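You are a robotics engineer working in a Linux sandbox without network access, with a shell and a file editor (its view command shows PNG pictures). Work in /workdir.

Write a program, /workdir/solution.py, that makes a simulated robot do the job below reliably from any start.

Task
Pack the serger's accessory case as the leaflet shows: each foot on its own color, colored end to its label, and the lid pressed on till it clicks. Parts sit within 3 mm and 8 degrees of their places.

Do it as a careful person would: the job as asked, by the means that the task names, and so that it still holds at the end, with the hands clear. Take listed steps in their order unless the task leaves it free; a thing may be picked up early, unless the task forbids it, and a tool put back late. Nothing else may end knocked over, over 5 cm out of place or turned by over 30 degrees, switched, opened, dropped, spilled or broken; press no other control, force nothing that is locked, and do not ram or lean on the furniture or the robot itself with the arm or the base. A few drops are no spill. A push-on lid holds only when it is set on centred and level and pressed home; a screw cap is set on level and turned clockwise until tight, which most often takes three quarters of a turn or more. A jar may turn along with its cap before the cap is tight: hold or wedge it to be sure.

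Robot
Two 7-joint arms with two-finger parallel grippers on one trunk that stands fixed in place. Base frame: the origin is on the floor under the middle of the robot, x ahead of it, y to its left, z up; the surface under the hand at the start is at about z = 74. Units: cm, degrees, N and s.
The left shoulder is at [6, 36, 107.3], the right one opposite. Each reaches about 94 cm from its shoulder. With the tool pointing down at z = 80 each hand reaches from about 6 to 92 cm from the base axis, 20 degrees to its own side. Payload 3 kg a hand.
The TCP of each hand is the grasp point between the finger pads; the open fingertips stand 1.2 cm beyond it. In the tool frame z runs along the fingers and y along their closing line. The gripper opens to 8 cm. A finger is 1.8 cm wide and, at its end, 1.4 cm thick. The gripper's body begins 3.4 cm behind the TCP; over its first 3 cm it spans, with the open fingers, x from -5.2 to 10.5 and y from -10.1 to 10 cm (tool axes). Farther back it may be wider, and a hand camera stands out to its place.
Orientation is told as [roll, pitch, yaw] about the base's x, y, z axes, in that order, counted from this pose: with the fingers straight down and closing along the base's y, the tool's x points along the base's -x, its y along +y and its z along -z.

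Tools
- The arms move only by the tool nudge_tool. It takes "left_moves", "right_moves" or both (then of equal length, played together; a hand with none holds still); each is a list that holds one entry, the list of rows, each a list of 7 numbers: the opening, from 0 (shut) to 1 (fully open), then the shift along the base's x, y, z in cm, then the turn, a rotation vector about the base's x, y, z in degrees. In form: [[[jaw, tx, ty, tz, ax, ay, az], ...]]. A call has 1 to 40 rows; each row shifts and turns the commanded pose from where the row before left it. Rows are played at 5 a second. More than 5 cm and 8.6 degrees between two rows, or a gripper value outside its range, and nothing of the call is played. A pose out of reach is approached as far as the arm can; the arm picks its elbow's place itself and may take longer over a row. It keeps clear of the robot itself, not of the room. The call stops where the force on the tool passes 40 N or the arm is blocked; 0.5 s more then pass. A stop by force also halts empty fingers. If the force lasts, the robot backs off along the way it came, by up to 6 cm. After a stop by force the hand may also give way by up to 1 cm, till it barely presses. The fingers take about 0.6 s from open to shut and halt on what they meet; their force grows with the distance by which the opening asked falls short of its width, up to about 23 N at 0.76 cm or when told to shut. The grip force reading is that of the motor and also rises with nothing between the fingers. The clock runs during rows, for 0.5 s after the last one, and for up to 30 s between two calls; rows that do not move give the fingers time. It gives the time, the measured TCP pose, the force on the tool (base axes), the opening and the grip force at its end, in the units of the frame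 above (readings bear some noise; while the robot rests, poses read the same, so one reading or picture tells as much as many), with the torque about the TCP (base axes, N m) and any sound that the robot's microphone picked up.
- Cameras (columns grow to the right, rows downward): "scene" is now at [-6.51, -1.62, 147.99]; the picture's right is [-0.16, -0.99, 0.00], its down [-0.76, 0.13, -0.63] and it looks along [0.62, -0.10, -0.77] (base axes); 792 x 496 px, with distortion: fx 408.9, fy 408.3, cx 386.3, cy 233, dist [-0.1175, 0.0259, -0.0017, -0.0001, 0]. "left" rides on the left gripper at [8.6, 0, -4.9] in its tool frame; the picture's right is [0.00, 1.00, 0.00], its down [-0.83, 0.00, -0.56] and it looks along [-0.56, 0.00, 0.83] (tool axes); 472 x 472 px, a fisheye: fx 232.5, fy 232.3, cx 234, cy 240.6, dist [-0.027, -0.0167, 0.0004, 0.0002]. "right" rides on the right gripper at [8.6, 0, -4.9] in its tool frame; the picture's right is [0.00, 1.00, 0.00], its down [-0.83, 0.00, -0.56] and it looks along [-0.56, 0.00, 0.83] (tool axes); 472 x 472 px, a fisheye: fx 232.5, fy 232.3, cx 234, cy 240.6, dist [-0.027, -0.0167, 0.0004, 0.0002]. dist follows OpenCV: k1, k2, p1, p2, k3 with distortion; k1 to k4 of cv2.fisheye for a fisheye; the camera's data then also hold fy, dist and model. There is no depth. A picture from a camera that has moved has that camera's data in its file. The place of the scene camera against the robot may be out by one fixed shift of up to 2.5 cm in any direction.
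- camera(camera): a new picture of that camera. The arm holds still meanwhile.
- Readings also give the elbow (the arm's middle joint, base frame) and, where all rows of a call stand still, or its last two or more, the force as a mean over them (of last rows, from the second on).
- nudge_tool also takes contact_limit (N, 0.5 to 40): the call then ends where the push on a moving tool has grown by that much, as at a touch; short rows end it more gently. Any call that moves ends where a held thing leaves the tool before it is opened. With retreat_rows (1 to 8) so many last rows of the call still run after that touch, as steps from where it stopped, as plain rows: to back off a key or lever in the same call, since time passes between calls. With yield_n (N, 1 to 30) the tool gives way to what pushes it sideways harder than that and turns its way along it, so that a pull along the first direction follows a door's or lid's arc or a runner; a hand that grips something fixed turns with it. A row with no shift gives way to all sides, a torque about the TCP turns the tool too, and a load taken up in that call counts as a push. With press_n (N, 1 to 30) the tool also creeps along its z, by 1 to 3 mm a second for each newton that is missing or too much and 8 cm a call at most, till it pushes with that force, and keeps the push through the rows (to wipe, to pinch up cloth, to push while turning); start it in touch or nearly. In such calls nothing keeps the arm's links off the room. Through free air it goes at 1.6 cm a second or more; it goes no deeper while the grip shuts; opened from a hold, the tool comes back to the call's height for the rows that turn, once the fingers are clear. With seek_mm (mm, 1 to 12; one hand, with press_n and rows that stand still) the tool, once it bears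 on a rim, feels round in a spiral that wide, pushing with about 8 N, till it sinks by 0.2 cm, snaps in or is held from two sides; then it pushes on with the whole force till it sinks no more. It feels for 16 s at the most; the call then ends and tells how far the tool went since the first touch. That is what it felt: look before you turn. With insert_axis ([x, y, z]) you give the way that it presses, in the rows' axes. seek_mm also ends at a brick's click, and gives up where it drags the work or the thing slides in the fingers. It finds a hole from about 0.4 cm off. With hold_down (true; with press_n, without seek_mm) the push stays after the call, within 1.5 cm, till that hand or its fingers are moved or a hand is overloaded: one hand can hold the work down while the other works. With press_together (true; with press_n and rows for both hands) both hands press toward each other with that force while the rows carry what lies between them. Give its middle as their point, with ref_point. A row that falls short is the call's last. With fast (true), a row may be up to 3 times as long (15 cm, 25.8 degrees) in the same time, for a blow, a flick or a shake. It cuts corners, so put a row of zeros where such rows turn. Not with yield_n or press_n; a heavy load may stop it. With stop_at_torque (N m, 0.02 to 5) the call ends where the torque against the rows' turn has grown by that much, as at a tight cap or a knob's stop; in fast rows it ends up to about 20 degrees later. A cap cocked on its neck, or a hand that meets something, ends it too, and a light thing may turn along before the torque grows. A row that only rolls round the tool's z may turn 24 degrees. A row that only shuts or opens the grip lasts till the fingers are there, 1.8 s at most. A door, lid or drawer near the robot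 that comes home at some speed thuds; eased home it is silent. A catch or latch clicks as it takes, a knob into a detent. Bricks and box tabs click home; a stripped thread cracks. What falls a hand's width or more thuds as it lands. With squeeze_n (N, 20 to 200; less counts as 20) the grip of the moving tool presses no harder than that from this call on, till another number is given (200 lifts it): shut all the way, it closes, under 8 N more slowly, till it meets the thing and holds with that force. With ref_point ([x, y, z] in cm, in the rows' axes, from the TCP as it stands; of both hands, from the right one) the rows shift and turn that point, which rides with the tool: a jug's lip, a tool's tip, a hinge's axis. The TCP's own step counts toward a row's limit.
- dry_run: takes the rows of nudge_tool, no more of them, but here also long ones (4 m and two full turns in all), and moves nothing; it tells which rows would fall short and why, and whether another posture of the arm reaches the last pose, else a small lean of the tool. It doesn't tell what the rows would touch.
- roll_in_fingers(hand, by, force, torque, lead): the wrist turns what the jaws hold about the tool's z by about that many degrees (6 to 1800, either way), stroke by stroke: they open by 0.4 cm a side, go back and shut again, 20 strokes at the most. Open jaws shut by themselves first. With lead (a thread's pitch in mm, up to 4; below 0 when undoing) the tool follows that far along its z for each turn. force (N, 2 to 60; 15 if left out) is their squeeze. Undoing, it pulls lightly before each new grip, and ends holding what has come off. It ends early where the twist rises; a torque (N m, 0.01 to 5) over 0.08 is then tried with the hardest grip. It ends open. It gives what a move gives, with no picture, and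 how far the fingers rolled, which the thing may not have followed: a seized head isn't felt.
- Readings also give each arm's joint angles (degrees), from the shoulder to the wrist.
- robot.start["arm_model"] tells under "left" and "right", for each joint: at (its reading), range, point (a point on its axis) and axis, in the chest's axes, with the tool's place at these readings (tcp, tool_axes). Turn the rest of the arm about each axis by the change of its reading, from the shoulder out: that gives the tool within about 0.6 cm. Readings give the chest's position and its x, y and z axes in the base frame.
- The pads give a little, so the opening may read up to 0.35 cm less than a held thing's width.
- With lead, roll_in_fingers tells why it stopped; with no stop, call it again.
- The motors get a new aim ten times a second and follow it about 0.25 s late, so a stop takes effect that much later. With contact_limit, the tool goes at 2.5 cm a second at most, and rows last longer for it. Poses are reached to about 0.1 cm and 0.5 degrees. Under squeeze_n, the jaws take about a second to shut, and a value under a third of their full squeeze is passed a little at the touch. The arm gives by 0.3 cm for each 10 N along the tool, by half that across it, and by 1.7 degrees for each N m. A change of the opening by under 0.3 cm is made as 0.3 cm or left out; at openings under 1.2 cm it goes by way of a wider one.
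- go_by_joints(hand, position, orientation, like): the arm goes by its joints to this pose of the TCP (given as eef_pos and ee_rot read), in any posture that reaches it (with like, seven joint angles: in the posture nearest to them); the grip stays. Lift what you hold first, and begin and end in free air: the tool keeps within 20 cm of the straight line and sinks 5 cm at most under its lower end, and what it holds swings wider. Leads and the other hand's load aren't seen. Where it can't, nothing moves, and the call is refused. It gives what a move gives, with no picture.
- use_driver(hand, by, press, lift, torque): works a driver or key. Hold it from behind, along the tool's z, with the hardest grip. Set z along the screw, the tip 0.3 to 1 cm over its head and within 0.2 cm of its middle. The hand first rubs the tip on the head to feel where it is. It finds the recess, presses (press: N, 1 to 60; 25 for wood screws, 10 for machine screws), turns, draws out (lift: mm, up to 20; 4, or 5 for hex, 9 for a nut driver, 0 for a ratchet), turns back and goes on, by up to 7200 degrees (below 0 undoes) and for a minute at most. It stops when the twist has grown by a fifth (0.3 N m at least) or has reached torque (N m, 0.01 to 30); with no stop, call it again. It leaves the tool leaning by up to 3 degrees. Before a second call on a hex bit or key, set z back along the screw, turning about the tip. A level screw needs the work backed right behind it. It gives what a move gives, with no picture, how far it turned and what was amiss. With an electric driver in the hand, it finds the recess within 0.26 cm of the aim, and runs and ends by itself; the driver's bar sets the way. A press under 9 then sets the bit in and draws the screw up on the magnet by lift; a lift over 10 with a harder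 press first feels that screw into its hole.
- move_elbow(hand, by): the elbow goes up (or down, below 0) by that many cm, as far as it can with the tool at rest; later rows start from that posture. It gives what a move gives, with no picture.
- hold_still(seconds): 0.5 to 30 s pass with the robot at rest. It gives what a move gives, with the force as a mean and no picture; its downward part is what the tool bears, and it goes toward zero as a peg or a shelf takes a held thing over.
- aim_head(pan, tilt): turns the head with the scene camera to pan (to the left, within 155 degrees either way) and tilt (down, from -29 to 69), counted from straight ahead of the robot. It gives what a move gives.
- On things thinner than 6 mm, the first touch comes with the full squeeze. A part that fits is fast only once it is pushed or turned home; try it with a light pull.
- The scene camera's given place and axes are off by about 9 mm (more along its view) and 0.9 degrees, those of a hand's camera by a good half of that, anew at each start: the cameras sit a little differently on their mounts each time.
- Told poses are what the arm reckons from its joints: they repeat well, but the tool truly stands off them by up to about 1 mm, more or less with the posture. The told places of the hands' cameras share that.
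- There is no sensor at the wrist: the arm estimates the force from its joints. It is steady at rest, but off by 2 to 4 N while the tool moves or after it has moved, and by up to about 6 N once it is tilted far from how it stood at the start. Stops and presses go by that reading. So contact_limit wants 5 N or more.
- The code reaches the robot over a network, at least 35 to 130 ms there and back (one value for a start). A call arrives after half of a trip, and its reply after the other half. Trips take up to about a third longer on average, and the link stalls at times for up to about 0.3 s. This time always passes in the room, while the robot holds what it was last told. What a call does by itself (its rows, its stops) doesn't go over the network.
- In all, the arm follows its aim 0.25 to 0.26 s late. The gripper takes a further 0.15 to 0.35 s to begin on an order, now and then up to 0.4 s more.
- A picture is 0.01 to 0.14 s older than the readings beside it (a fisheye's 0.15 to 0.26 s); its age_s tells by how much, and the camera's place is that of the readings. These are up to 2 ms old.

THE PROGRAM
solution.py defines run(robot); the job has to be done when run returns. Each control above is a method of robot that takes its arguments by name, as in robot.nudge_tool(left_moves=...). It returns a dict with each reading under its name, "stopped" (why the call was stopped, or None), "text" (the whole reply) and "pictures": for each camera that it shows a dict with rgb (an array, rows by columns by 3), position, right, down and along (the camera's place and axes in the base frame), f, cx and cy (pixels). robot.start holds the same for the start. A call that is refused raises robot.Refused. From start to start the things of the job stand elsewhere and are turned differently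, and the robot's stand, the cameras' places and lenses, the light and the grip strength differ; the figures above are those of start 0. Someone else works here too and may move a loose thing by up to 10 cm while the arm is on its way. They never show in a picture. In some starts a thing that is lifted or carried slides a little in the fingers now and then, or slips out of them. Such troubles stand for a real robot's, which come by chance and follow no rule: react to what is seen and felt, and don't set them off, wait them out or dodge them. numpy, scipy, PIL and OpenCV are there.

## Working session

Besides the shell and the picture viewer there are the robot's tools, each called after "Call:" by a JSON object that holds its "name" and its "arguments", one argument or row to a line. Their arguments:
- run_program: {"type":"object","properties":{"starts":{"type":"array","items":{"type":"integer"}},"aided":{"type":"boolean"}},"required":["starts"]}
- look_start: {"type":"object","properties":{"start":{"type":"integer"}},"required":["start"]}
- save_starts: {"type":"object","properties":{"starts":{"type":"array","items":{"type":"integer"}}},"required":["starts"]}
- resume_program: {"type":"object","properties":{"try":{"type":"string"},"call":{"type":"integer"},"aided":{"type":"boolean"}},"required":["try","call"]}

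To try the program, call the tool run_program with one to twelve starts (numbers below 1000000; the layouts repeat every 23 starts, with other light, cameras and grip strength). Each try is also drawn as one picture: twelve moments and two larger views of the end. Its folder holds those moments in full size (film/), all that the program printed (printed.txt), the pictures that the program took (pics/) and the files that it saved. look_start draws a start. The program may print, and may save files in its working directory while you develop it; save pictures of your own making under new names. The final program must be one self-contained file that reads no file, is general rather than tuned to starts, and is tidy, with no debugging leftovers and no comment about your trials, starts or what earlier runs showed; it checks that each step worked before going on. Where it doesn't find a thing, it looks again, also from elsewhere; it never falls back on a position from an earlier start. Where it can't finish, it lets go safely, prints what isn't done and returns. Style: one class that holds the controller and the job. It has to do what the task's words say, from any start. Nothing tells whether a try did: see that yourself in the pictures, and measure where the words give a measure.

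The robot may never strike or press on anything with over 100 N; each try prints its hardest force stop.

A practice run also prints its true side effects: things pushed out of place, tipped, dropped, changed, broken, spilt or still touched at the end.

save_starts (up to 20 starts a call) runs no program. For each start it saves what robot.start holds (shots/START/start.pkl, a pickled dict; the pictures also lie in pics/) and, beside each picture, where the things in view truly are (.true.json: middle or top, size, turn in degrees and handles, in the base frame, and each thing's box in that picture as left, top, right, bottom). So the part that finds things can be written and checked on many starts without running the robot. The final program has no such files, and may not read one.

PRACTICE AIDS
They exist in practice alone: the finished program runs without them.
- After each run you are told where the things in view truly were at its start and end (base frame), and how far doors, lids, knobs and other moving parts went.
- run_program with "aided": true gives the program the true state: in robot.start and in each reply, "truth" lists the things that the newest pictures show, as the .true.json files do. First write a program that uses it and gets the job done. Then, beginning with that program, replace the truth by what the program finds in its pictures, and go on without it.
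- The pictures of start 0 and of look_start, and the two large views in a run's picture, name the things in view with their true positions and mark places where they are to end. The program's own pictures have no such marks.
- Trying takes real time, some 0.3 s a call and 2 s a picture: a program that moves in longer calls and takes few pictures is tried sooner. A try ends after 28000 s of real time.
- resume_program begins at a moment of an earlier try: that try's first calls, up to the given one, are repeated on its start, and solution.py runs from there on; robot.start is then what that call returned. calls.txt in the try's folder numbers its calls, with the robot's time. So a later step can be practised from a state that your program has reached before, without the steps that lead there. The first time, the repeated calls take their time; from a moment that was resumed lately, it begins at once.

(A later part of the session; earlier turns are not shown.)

```bash
cd /workdir; head -c 300 solution.py; sed -n '/-- oil/,/-- needle ins/p' runs/036_start1005/trace.txt | cut -c1-200; grep calibrate_camera runs/036_start1005/trace.txt runs/036_start1000/trace.txt | cut -c1-200; sed -n 366,398p runs/035_start1005/calls.txt | tr '\n' ';'
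```

```text
"""Packs the serger's accessory case and presses its lid on.

Everything is found in the hand cameras' pictures. Lengths are in cm, angles in degrees, and a pose is a
4 x 4 matrix in the base frame.
"""
from contextlib import suppress
from functools import lru_cache
from itertools import islice, pro-- oil bottle failures 0
 335   583s l choose_plan RELOC ax0 skew 4 pitch 8 roll 1 open 8.0/6.6 str 58.2 tw -37 -> [64. 36.] pitch 42 tw 45 (1.0s)
 339   593s l sight oil bottle at [71.7 29.6 74. ] err [-0.04  0.01 -0.35] dyaw 1.7 tilt 0.0/30 (1.8s)
 340   593s l choose_plan direct ax1 skew 0 pitch -0 roll 0 open 4.7/2.3 str 58.5 tw -130 -> [62. -2.] pitch -0 tw -2 (0.1s)
 342   601s l sight oil bottle at [71.7 29.6 74. ] err [-0.04  0.01 -0.35] dyaw 1.7 tilt 0.0/30 (2.4s)
 343   601s l choose_plan direct ax1 skew 0 pitch -0 roll 0 open 4.7/2.3 str 58.5 tw -130 -> [62. -2.] pitch -0 tw -2 (0.1s)
      shut 2.7
 347   611s l pick width 2.70/2.30 (0.0s)
 349   616s l measure_load held change [ 0.   -0.08  0.   -0.   -0.    0.  ] err [ 0.06 -0.12 -0.39] dyaw -0.3 tilt 0.4/30; goal [ 0.19  0.02 -0.06 -0.22]; case err [-0.01  0.01  0.  ] dyaw -0.5 tilt 
 351   620s l press to 0.20: z 0.22 F -0.8 (0.0s)
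 352   622s l press to -0.35: z -0.00 F 5.4 (0.0s)
 353   624s l press to -0.05: z -0.00 F 1.9 (0.0s)
 359   631s l check_seat oil bottle True err [ 0.15 -0.28 -0.25] dyaw 0.5 tilt 0.0/17 distinct True off  (0.2s)
-- needle inserter failures 0
-- oil bottle failures 0
 449   788s r check_seat oil bottle False err [ 0.15 -0.36 -0.25] dyaw 0.3 tilt 0.0/17 distinct True off [-0.1  0.1  0.4  4.   2.  -0.6] (0.2s)
 450   788s r choose_plan RELOC ax0 skew 2 pitch 0 roll -0 open 8.0/6.6 str 57.7 tw 68 -> [61. 12.] pitch 4 tw 68 (1.0s)
      shut 6.6
 454   799s r pick width 6.60/6.63 (0.0s)
 456   804s r glide stopped [0.05 0.06 0.35] from goal F 2.1 (0.0s)
-- oil bottle failures 0
 460   806s r choose_plan direct ax1 skew 0 pitch -0 roll 0 open 4.7/2.3 str 65.1 tw -22 -> [62. -2.] pitch -0 tw -23 (0.2s)
 464   814s r sight oil bottle at [61.3 12.2 74.9] err [ 0.02 -0.16  0.04] dyaw 0.1 tilt 0.0/0 (1.9s)
 465   814s r choose_plan direct ax1 skew 0 pitch -0 roll 0 open 4.7/2.3 str 65.5 tw -22 -> [62. -2.] pitch -0 tw -23 (0.2s)
 467   820s r sight oil bottle at [61.3 12.2 74.9] err [ 0.02 -0.16  0.04] dyaw 0.1 tilt 0.0/0 (2.5s)
 468   820s r choose_plan direct ax1 skew 0 pitch -0 roll 0 open 4.7/2.3 str 65.5 tw -22 -> [62. -2.] pitch -0 tw -23 (0.2s)
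      shut 2.34
 472   830s r pick width 2.34/2.30 (0.0s)
 474   833s r measure_load held change [ 0.   -0.08  0.   -0.    0.01 -0.  ] err [-0.11 -0.09 -0.07] dyaw 0.3 tilt 0.1/0; goal [ 0.01 -0.01  0.02 -0.05]; case err [-0.   -0.18  0.  ] dyaw -0.8 tilt 0.
 476   837s r press to 0.20: z 0.17 F 2.0 (0.0s)
 477   839s r press to -0.35: z -0.01 F 10.5 (0.0s)
 478   841s r press to -0.06: z -0.01 F 4.4 (0.0s)
 484   849s r check_seat oil bottle True err [ 0.01 -0.06  0.05] dyaw 0.3 tilt 0.0/0 distinct True off  (0.2s)
 488   856s r check_seat piping foot True err [-0.14  0.01  0.01] dyaw 0.2 tilt 0.0/0 distinct True off  (0.2s)
 488   856s r check_seat elastic foot True err [-0.14  0.06 -0.01] dyaw 0.2 tilt 0.0/0 distinct True off  (0.2s)
 488   856s r check_seat blind hem foot True err [-0.15  0.02  0.05] dyaw 0.2 tilt 0.0/0 distinct True off  (0.1s)
 488   856s r check_seat oil bottle True err [-0.02 -0.11  0.05] dyaw 0.2 tilt 0.0/0 distinct True off  (0.2s)
 488   856s r check_seat looper brush True err [ 0.09 -0.15 -0.07] dyaw 0.2 tilt 0.0/0 distinct True off  (0.1s)
 492   863s r check_seat cording foot True err [-0.02  0.05 -0.03] dyaw 0.2 tilt 0.0/0 distinct True off  (0.2s)
 492   863s r check_seat ruffle foot True err [-0.03  0.   -0.03] dyaw -0.8 tilt 0.0/0 distinct True off  (0.1s)
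 492   863s r check_seat beading foot True err [-0.05 -0.04  0.01] dyaw 0.2 tilt 0.0/0 distinct True off  (0.1s)
 492   863s r check_seat thimble True err [-0.13 -0.01  0.  ] dyaw 0.0 tilt 0.0/0 distinct True off  (0.1s)
 492   863s r check_seat needle case True err [ 0.08 -0.11  0.03] dyaw 0.2 tilt 0.0/0 distinct True off  (0.1s)
 492   863s r check_seat needle inserter True err [ 0.08 -0.08  0.  ] dyaw -0.8 tilt 0.0/0 distinct True off  (0.1s)
-- lid failures 0
 493   863s r choose_plan direct ax1 skew 0 pitch -0 roll 0 open 3.9/1.5 str 51.7 tw 44 -> [62. -9.] pitch -0 tw -28 (0.1s)
 497   875s r sight lid at [ 66.1 -36.2  74.9] err [-0.1   0.05 -0.03] dyaw -0.0 tilt 0.0/0 (1.3s)
 498   875s r choose_plan direct ax1 skew 0 pitch -0 roll 0 open 3.9/1.5 str 51.7 tw 45 -> [62. -9.] pitch -0 tw -28 (0.1s)
 500   881s r sight lid at [ 66.1 -36.2  74.9] err [-0.1   0.05 -0.03] dyaw -0.0 tilt 0.0/0 (1.7s)
 501   881s r choose_plan direct ax1 skew 0 pitch -0 roll 0 open 3.9/1.5 str 51.7 tw 45 -> [62. -9.] pitch -0 tw -28 (0.1s)
      shut 1.59
 505   889s r pick width 1.59/1.50 (0.0s)
 507   893s r measure_load held change [-0.   -0.05  0.   -0.    0.   -0.01] err [ 0.16 -0.09  0.03] dyaw 0.3 tilt 0.1/0; goal [-0.02 -0.06 -0.04 -0.16]; case err [-0.   -0.18  0.  ] dyaw 0.1 tilt 0.0
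 509   898s r press to 0.32: z 0.25 F -0.8 (0.0s)
 510   899s r press to -0.35: z 0.14 F 11.4 (0.0s)
 511   901s r press to -0.55: z 0.13 F 15.0 (0.0s)
 512   903s r press to -0.75: z 0.12 F 18.9 (0.0s)
      ! 513  snap []
 513   905s r press to -0.95: z 0.05 F 19.4 (0.0s)
 514   906s r press to -0.00: z 0.05 F 1.1 (0.0s)
      joints right [-17. -27.  -8. 154.  -5.  53. -22.] -> [ -8. -28. -17. 154. -10.  54. -17.] [ 0.04 -0.01  0.09] [-0.1, 0.0, -0.1] None
runs/036_start1005/trace.txt:  20    40s r calibrate_camera [ 0.33 -0.24 -0.78 -0.3   0.11  0.38] tint [ 0.07 -0.17] err [-0.03 -0.07  0.  ] dyaw -0.7 tilt 0.0/0 (2.8s)
runs/036_start1005/trace.txt:  36    70s l calibrate_camera [ 0.15  0.01 -0.65  0.23 -0.06  0.37] tint [-0.01 -0.13] err [-0.03  0.03  0.  ] dyaw -0.5 tilt 0.0/0 (2.9s)
runs/036_start1000/trace.txt:  20    41s r calibrate_camera [-0.2  -0.1   0.23 -0.25 -0.02 -0.15] tint [ 0.05 -0.12] err [-0.08  0.08  0.  ] dyaw 0.0 tilt 0.0/0 (2.9s)
runs/036_start1000/trace.txt:  36    72s l calibrate_camera [ 0.71  0.32 -0.63  0.03 -0.51 -0.19] tint [ 0.09 -0.1 ] err [-0.02 -0.14  0.  ] dyaw -0.1 tilt 0.0/0 (2.8s)
366 660.7 s nudge_tool;367 660.8 s camera;368 664.4 s nudge_tool;369 664.5 s camera;370 667.2 s nudge_tool;371 667.3 s camera;372 671.0 s nudge_tool;373 671.0 s camera;374 672.2 s dry_run;375 675.2 s nudge_tool;376 675.3 s camera;377 679.0 s nudge_tool;378 679.1 s camera;379 680.7 s dry_run;380 684.5 s nudge_tool;381 684.5 s camera;382 686.7 s dry_run;383 687.7 s nudge_tool;384 690.9 s nudge_tool;385 692.1 s nudge_tool;386 693.1 s nudge_tool;387 697.1 s nudge_tool;388 697.2 s camera;389 699.7 s nudge_tool;390 701.5 s nudge_tool;391 703.2 s nudge_tool;392 705.0 s nudge_tool;393 706.2 s nudge_tool;394 707.2 s nudge_tool;395 708.8 s nudge_tool;396 708.9 s camera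;397 712.5 s nudge_tool;398 712.6 s camera;
```

View /workdir/runs/035_start1000/film.png

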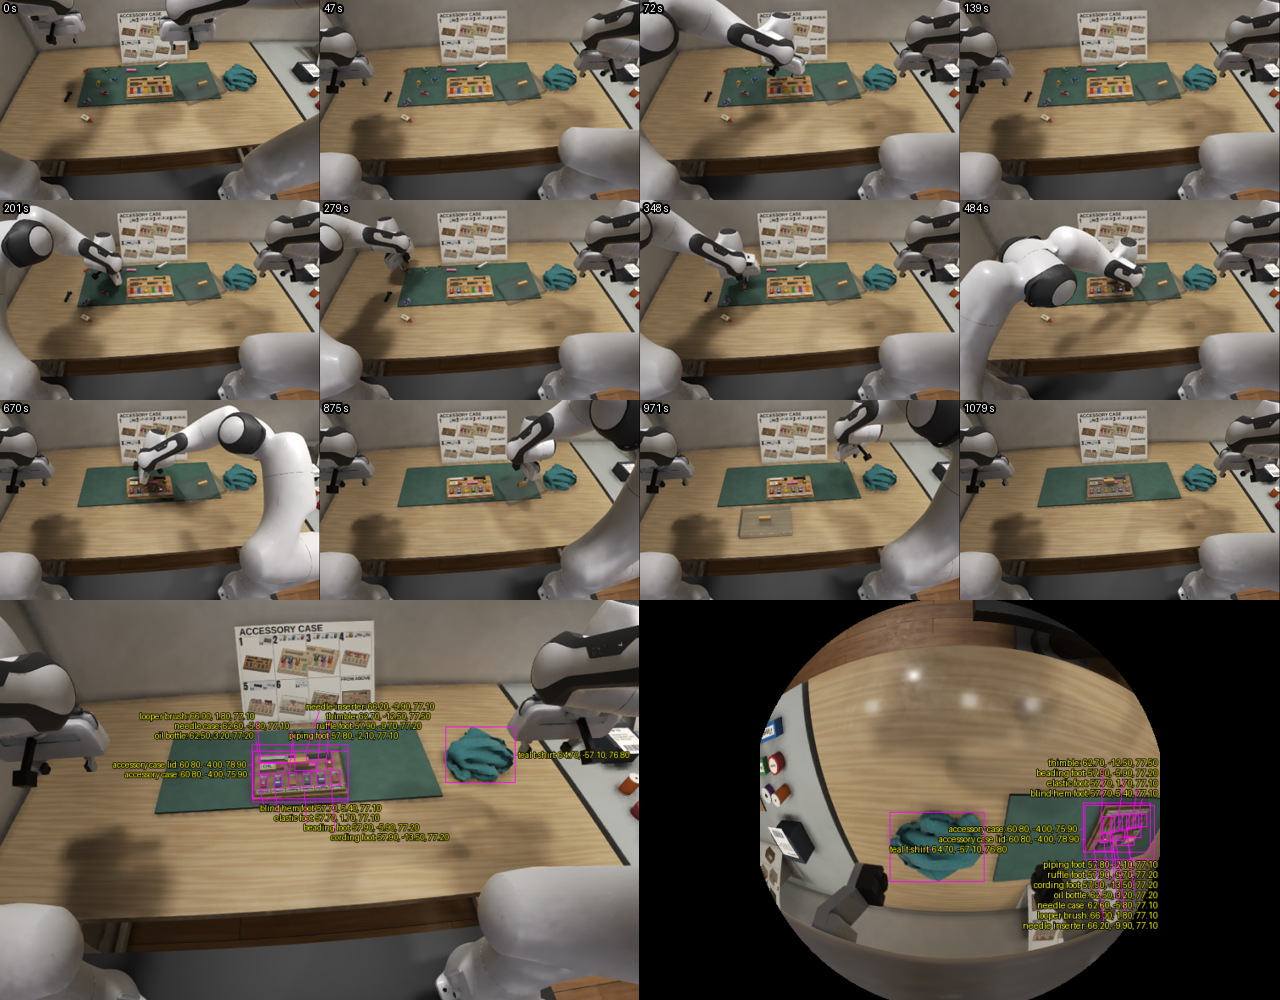

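```bash
cd /workdir; python3 - <<'EOF'
rows=[l.split() for l in open('/workdir/runs/035_start1000/calls.txt') if l[0].isdigit()]
t=0; out=[]
for r in rows:
    n,tt,k=int(r[0]),float(r[1]),r[3]
    s={'nudge_tool':'%.1f'%(tt-t),'camera':'C','dry_run':'d','go_by_joints':'J'}[k]
    if k=='dry_run' and out and not out[-1].endswith('d'): s='\n%d d'%n
    out.append(s); t=tt
print(' '.join(out))
EOF
```

```text
1.5 C 1.9 C 14.8 J 2.4 C 2.9 C 2.5 C 3.3 C 2.9 C 2.9 C 4.9 C 5.8 J 3.6 C 2.9 C 2.5 C 3.3 C 2.9 C 2.8 C 4.9 C 4.1 C 2.2 C 2.3 C 1.9 C 2.1 C 2.3 C 3.5 J 3.8 C 3.0 C 2.1 C 2.0 C 2.1 C 33.0 J 
63 d 3.2 C 3.6 C 
68 d 3.8 C 
71 d 1.0 3.2 1.7 0.9 6.7 C 2.1 1.8 1.8 1.7 1.2 1.0 1.4 C 3.6 C 
88 d 2.4 C 3.7 C 
93 d 3.8 C 
96 d 0.9 3.2 1.7 1.0 5.2 C 2.1 1.8 1.9 1.8 1.2 1.1 1.8 C 3.7 C 
113 d 2.2 C 3.7 C 
118 d 3.6 C 
121 d 1.0 3.2 1.4 1.0 5.0 C 2.2 1.8 1.7 1.8 1.2 1.1 1.6 C 3.7 C 
138 d 2.8 C 3.7 C 
143 d 3.6 C 
146 d 1.0 3.2 1.2 1.1 4.6 2.2 1.2 1.0 0.7 
156 d 1.6 C 3.7 C 
161 d 4.0 C 
164 d 1.0 3.1 1.9 1.0 1.8 3.3 C 6.1 C 3.7 C 
176 d 3.6 C 3.7 C 
181 d 3.6 C 
184 d 1.0 3.2 1.1 1.0 3.8 C 2.1 1.8 1.8 1.8 1.2 0.9 1.6 C 3.7 C 
201 d 3.5 C 3.7 C 
206 d 4.0 C 
209 d 1.0 3.2 1.4 1.0 4.0 C 2.3 1.8 1.8 1.7 1.5 1.1 1.4 C 3.7 C 
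226 d 3.1 C 3.7 C 
231 d 3.8 C 
234 d 0.9 3.2 1.7 1.0 3.8 C 2.3 1.8 1.8 1.7 1.2 1.0 1.4 C 3.7 C 
251 d 2.6 C 3.7 C 
256 d 1.8 C 
259 d 1.0 3.2 1.3 1.0 3.8 C 2.4 1.7 1.8 1.8 1.2 1.0 1.3 C 3.7 C 
276 d 2.5 C 3.7 C 
281 d 3.6 C 
284 d 0.9 3.2 1.2 1.1 3.0 C 2.5 1.8 1.7 1.8 1.0 1.0 1.6 C 3.7 C 
301 d 5.0 C 3.8 C 
306 d 4.4 C 
309 d 1.0 3.1 1.7 1.0 3.8 C 2.5 1.8 1.9 1.8 1.6 1.0 1.3 C 3.9 C 
326 d 6.1 C 3.7 C 
331 d 3.7 C 
334 d 1.1 3.2 1.2 1.0 4.6 C 2.6 1.8 0.8 1.1 1.8 0.8 1.2 1.8 1.8 1.7 1.2 1.0 1.4 C 3.7 C 4.9 J 
359 d 4.1 C 3.6 C 
364 d 3.8 C 
367 d 1.0 3.2 1.2 0.9 6.0 C 2.6 1.8 0.8 1.2 1.8 0.8 1.1 1.8 0.8 1.2 1.8 0.8 1.1 1.8 0.8 1.2 1.8 0.8 1.2 1.8 0.8 1.2 1.7 0.8 1.2 1.8 0.8 1.1 1.8 0.8 1.2 1.8 0.8 1.2 1.8 0.8 1.1 1.9 0.8 0.9 2.9 1.9 1.1 1.1 3.4 C 
420 d 2.8 C 3.0 C 6.4 J 
427 d d 4.8 C 3.7 C 
433 d 3.8 C 
436 d 1.0 3.2 1.2 0.9 3.2 C 2.5 1.8 1.8 1.8 1.1 1.0 1.4 C 3.7 C 2.8 C 3.6 C 4.4 C 3.7 C 5.7 J 
463 d 4.4 C 3.6 C 
468 d 3.8 C 
471 d 1.0 3.2 1.2 1.0 3.4 C 9.8 C 3.7 C 8.1 C 3.7 C 3.9 C 3.7 C 
490 d 3.3 C 3.6 C 
495 d 3.8 C 
498 d 1.0 3.2 1.3 1.2 5.6 C 2.7 1.8 0.8 1.2 1.8 0.7 1.2 1.8 0.8 1.2 1.8 0.8 1.2 1.8 0.7 1.2 1.8 0.8 1.2 1.8 0.8 1.1 1.8 0.8 1.2 1.8 0.7 1.2 1.8 0.8 1.2 1.8 0.8 1.1 1.8 0.8 1.2 1.8 0.8 0.9 2.9 2.6 1.2 1.0 2.2 C 8.9 C 2.1 C 2.0 C 2.1 C 3.0 C 3.8 J 3.5 C 2.5 C 2.1 C 1.9 C 2.2 C 2.1 C 12.4 C 3.7 C 4.2 C 3.7 C 3.5 C 3.7 C 
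587 d 2.6 C 3.7 C 
592 d 3.8 C 
595 d 1.2 3.2 1.2 1.0 2.6 C 2.8 1.8 1.8 1.7 1.8 1.8 1.8 1.8 1.1 1.0 1.4 4.0 J
```

```bash
cd /workdir && cat > solution.py <<'EOF'
def run(robot):
    print(robot.start['text'][:700])
EOF
sed -n 471,479p runs/035_start1000/calls.txt | tr '\n' ';'
```

```text
471 826.7 s dry_run;472 827.7 s nudge_tool;473 830.9 s nudge_tool;474 832.1 s nudge_tool;475 833.1 s nudge_tool;476 836.5 s nudge_tool;477 836.6 s camera;478 846.4 s nudge_tool;479 846.5 s camera;
```

Call:
{"name": "resume_program", "arguments": {
  "try": "035_start1000",
  "call": 475
}}

```text
start 1000: the program ran to its end; ended at 833 s after 0 calls; force stops 1, the hardest at 70 N; side effects: none; picture: runs/037_start1000/film.png
truly, at the start (base frame, cm): accessory case middle [61.0, -4.0, 75.9], turned -90.0 degrees; blind hem foot middle [58.7, 20.0, 75.6], turned 167.0 degrees; elastic foot middle [68.2, 16.1, 75.6], turned 28.0 degrees; piping foot middle [66.0, 24.6, 75.6], turned 82.0 degrees; beading foot middle [77.6, 21.8, 75.7], turned -57.0 degrees; ruffle foot middle [53.3, 28.8, 75.7], turned -136.0 degrees; cording foot middle [77.3, 33.0, 75.7], turned 152.0 degrees; oil bottle middle [43.0, 27.2, 74.8], turned -122.0 degrees; needle case middle [75.7, 6.0, 75.6], turned -95.0 degrees; thimble middle [80.2, 13.3, 76.0], turned 159.0 degrees; looper brush middle [78.6, -12.5, 75.6], turned 125.0 degrees; needle inserter middle [58.4, 40.7, 74.7], turned -9.0 degrees; accessory case lid middle [58.0, -32.1, 77.7], turned 108.0 degrees; accessory board middle [66.2, -4.0, 74.4], turned -90.0 degrees
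truly, at the end (base frame, cm): accessory case middle [60.9, -4.0, 75.9], turned -89.0 degrees; blind hem foot middle [57.8, 5.4, 77.1], turned -89.0 degrees; elastic foot middle [57.8, 1.6, 77.1], turned -89.0 degrees; piping foot middle [57.9, -2.1, 77.1], turned -89.0 degrees; beading foot middle [58.0, -6.0, 77.2], turned -89.0 degrees; ruffle foot middle [57.9, -9.8, 77.2], turned -89.0 degrees; cording foot middle [58.0, -13.6, 77.2], turned -89.0 degrees; oil bottle middle [62.6, 3.2, 77.2], turned -90.0 degrees; needle case middle [62.7, -5.8, 77.1], turned -90.0 degrees; thimble middle [62.8, -12.5, 77.5], turned -162.0 degrees; looper brush middle [66.1, 1.8, 77.1], turned -90.0 degrees; needle inserter middle [66.3, -9.9, 77.1], turned -89.0 degrees; accessory case lid middle [57.9, -32.2, 77.7], turned 109.0 degrees; teal t-shirt middle [64.7, -57.1, 76.8], its own corners (two of the hem, then the upper outer ends) [[58.4, -55.3, 74.2], [61.3, -64.0, 74.2], [64.3, -66.7, 74.1], [60.3, -48.9, 74.1]], the middle of its top edge [74.7, -59.2, 74.2], 20% lying open; accessory board middle [66.2, -4.0, 74.4], turned -90.0 degrees; accessory case leaflet middle [94.2, -8.7, 87.3], turned -89.0 degrees
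time: 833.1
left_eef_pos: [42.06, 39.92, 101.9]
left_ee_rot: [0.0, 0.1, 0.1]
left_wrist_force: [0.2, 0.6, -0.2]
left_torque: [0.11, 0.03, -0.04]
left_grip_width: 7.95
left_gripper_force: 0.0
left_joint angles: [-3.8, -29.3, -2.4, 155.9, -1.5, 53.5, -4.9]
left_elbow: [-2.29, 35.8, 138.9]
right_eef_pos: [58.03, -32.24, 85.32]
right_ee_rot: [0.1, 0.3, 109.0]
right_wrist_force: [0.1, 0.2, -0.4]
right_torque: [-0.07, 0.04, 0.05]
right_grip_width: 0.0
right_gripper_force: 19.2
right_joint angles: [14.2, 17.1, -9.5, 133.2, 5.0, 30.1, -108.3]
right_elbow: [22.91, -33.2, 135.11]
right joints allow a turn about the tool's z of: [260.0, -140.0]
chest position: [0.01, -0.01, 107.29]
chest axes: [[1.0, 0
```

Call:
{"name": "resume_program", "arguments": {
  "try": "035_start1000",
  "call": 370
}}

```text
start 1000: the program ran to its end; ended at 658 s after 0 calls; force stops 1, the hardest at 70 N; side effects: ac brush is still touched; picture: runs/038_start1000/film.png
truly, at the start (base frame, cm): accessory case middle [61.0, -4.0, 75.9], turned -90.0 degrees; blind hem foot middle [58.7, 20.0, 75.6], turned 167.0 degrees; elastic foot middle [68.2, 16.1, 75.6], turned 28.0 degrees; piping foot middle [66.0, 24.6, 75.6], turned 82.0 degrees; beading foot middle [77.6, 21.8, 75.7], turned -57.0 degrees; ruffle foot middle [53.3, 28.8, 75.7], turned -136.0 degrees; cording foot middle [77.3, 33.0, 75.7], turned 152.0 degrees; oil bottle middle [43.0, 27.2, 74.8], turned -122.0 degrees; needle case middle [75.7, 6.0, 75.6], turned -95.0 degrees; thimble middle [80.2, 13.3, 76.0], turned 159.0 degrees; looper brush middle [78.6, -12.5, 75.6], turned 125.0 degrees; needle inserter middle [58.4, 40.7, 74.7], turned -9.0 degrees; accessory case lid middle [58.0,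 -32.1, 77.7], turned 108.0 degrees; accessory board middle [66.2, -4.0, 74.4], turned -90.0 degrees
truly, at the end (base frame, cm): accessory case middle [60.9, -4.0, 75.9], turned -90.0 degrees; blind hem foot middle [57.9, 5.4, 77.1], turned -90.0 degrees; elastic foot middle [57.9, 1.6, 77.1], turned -89.0 degrees; piping foot middle [58.0, -2.1, 77.1], turned -90.0 degrees; beading foot middle [58.0, -6.0, 77.2], turned -90.0 degrees; ruffle foot middle [58.0, -9.8, 77.2], turned -90.0 degrees; cording foot middle [58.0, -13.6, 77.2], turned -90.0 degrees; oil bottle middle [62.7, 3.2, 77.2], turned -90.0 degrees; needle case middle [62.8, -5.8, 77.1], turned -90.0 degrees; thimble middle [62.8, -12.6, 77.5], turned -162.0 degrees; looper brush middle [78.6, -12.5, 75.6], turned 125.0 degrees; needle inserter middle [66.3, -9.9, 77.1], turned -90.0 degrees; accessory case lid middle [58.0, -32.1, 77.7], turned 108.0 degrees; accessory board middle [66.2, -4.0, 74.4], turned -90.0 degrees; accessory case leaflet middle [94.2, -8.7, 87.3], turned -89.0 degrees
time: 657.9
left_eef_pos: [42.02, 39.92, 101.89]
left_ee_rot: [0.0, 0.1, -0.2]
left_wrist_force: [-0.1, -0.1, -1.2]
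left_mean force: [-0.11, -0.1, -1.2]
left_torque: [0.05, -0.04, 0.03]
left_grip_width: 7.95
left_gripper_force: 0.0
left_joint angles: [-3.8, -29.3, -2.4, 155.9, -1.5, 53.5, -5.2]
left_elbow: [-2.29, 35.8, 138.9]
right_eef_pos: [78.14, -11.79, 77.0]
right_ee_rot: [0.1, -19.8, -55.8]
right_wrist_force: [0.9, -0.4, -0.1]
right_mean force: [0.76, -0.37, 0.03]
right_torque: [0.01, 0.08, 0.11]
right_grip_width: 1.12
right_gripper_force: 28.4
right_joint angles: [32.3, 61.7, -15.2, 71.1, -8.8, 45.1, 87.2]
right_elbow: [33.9, -20.9, 115.3]
right joints allow a turn about the tool's z
```

```bash
cd /workdir && cat solution.py | head -5; ls runs | tail -3
```

```text
def run(robot):
    print(robot.start['text'][:700])
036_start1005
037_start1000
038_start1000
```

Call:
{"name": "resume_program", "arguments": {
  "try": "035_start1000",
  "call": 167
}}

```text
start 1000: the program ran to its end; ended at 318 s after 0 calls; force stops 0; side effects: ac cording is still touched; picture: runs/039_start1000/film.png
truly, at the start (base frame, cm): accessory case middle [61.0, -4.0, 75.9], turned -90.0 degrees; blind hem foot middle [58.7, 20.0, 75.6], turned 167.0 degrees; elastic foot middle [68.2, 16.1, 75.6], turned 28.0 degrees; piping foot middle [66.0, 24.6, 75.6], turned 82.0 degrees; beading foot middle [77.6, 21.8, 75.7], turned -57.0 degrees; ruffle foot middle [53.3, 28.8, 75.7], turned -136.0 degrees; cording foot middle [77.3, 33.0, 75.7], turned 152.0 degrees; oil bottle middle [43.0, 27.2, 74.8], turned -122.0 degrees; needle case middle [75.7, 6.0, 75.6], turned -95.0 degrees; thimble middle [80.2, 13.3, 76.0], turned 159.0 degrees; looper brush middle [78.6, -12.5, 75.6], turned 125.0 degrees; needle inserter middle [58.4, 40.7, 74.7], turned -9.0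 degrees; accessory case lid middle [58.0, -32.1, 77.7], turned 108.0 degrees; accessory board middle [66.2, -4.0, 74.4], turned -90.0 degrees
truly, at the end (base frame, cm): accessory case middle [61.0, -4.0, 75.9], turned -90.0 degrees; blind hem foot middle [57.9, 5.4, 77.1], turned -90.0 degrees; elastic foot middle [58.1, 1.7, 77.1], turned -89.0 degrees; piping foot middle [58.1, -2.1, 77.1], turned -90.0 degrees; beading foot middle [77.6, 21.8, 75.7], turned -57.0 degrees; ruffle foot middle [53.3, 28.8, 75.7], turned -136.0 degrees; cording foot middle [64.1, 27.9, 75.7], turned -90.0 degrees; oil bottle middle [43.0, 27.2, 74.8], turned -122.0 degrees; needle case middle [75.7, 6.0, 75.6], turned -95.0 degrees; thimble middle [80.2, 13.3, 76.0], turned 159.0 degrees; looper brush middle [78.6, -12.5, 75.6], turned 125.0 degrees; needle inserter middle [58.4, 40.7, 74.7], turned -9.0 degrees; accessory case lid middle [58.0, -32.1, 77.7], turned 108.0 degrees; accessory board middle [66.2, -4.0, 74.4], turned -90.0 degrees; teal t-shirt middle [64.7, -57.1, 76.8], its own corners (two of the hem, then the upper outer ends) [[58.4, -55.3, 74.2], [61.3, -64.0, 74.2], [64.3, -66.7, 74.1], [60.3, -48.9, 74.1]], the middle of its top edge [74.7, -59.2, 74.2], 20% lying open
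time: 317.8
left_eef_pos: [64.04, 27.83, 76.51]
left_ee_rot: [-0.1, -0.1, -0.6]
left_wrist_force: [-1.0, -0.1, -0.4]
left_mean force: [-1.0, -0.15, -0.4]
left_torque: [-0.14, -0.18, -0.09]
left_grip_width: 1.75
left_gripper_force: 28.1
left_joint angles: [6.1, 36.2, 1.8, 117.4, -2.2, 26.3, 8.9]
left_elbow: [31.2, 33.1, 127.92]
right_eef_pos: [39.94, -52.15, 101.96]
right_ee_rot: [0.1, 0.2, -0.1]
right_wrist_force: [1.0, 0.3, 0.1]
right_mean force: [1.01, 0.15, 0.02]
right_torque: [-0.13, 0.14, 0.07]
right_grip_width: 7.99
right_gripper_force: 0.0
right_joint angles: [-8.4, -27.7, -17.0, 153.5, -9.7, 53.7, -17.7]
right_elbow: [-2.0, -37.3, 138.9]
left joints allow a turn about the tool's z of
```

```bash
cd /workdir && ls && ls runs | tail -20 && wc -l src/*.py
```

```text
dev
pics
runs
shots
solution.py
src
start0
tmp
trace.txt
034_start91
034_start94
034_start96
035_start1000
035_start1001
035_start1002
035_start1003
035_start1004
035_start1005
035_start1006
035_start1007
035_start1008
035_start1009
035_start1010
035_start1011
036_start1000
036_start1005
037_start1000
038_start1000
039_start1000
  172 src/a_geometry.py
  103 src/b_models.py
  402 src/c_vision.py
  343 src/d_planning.py
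  590 src/e_packer.py
 1610 total
```

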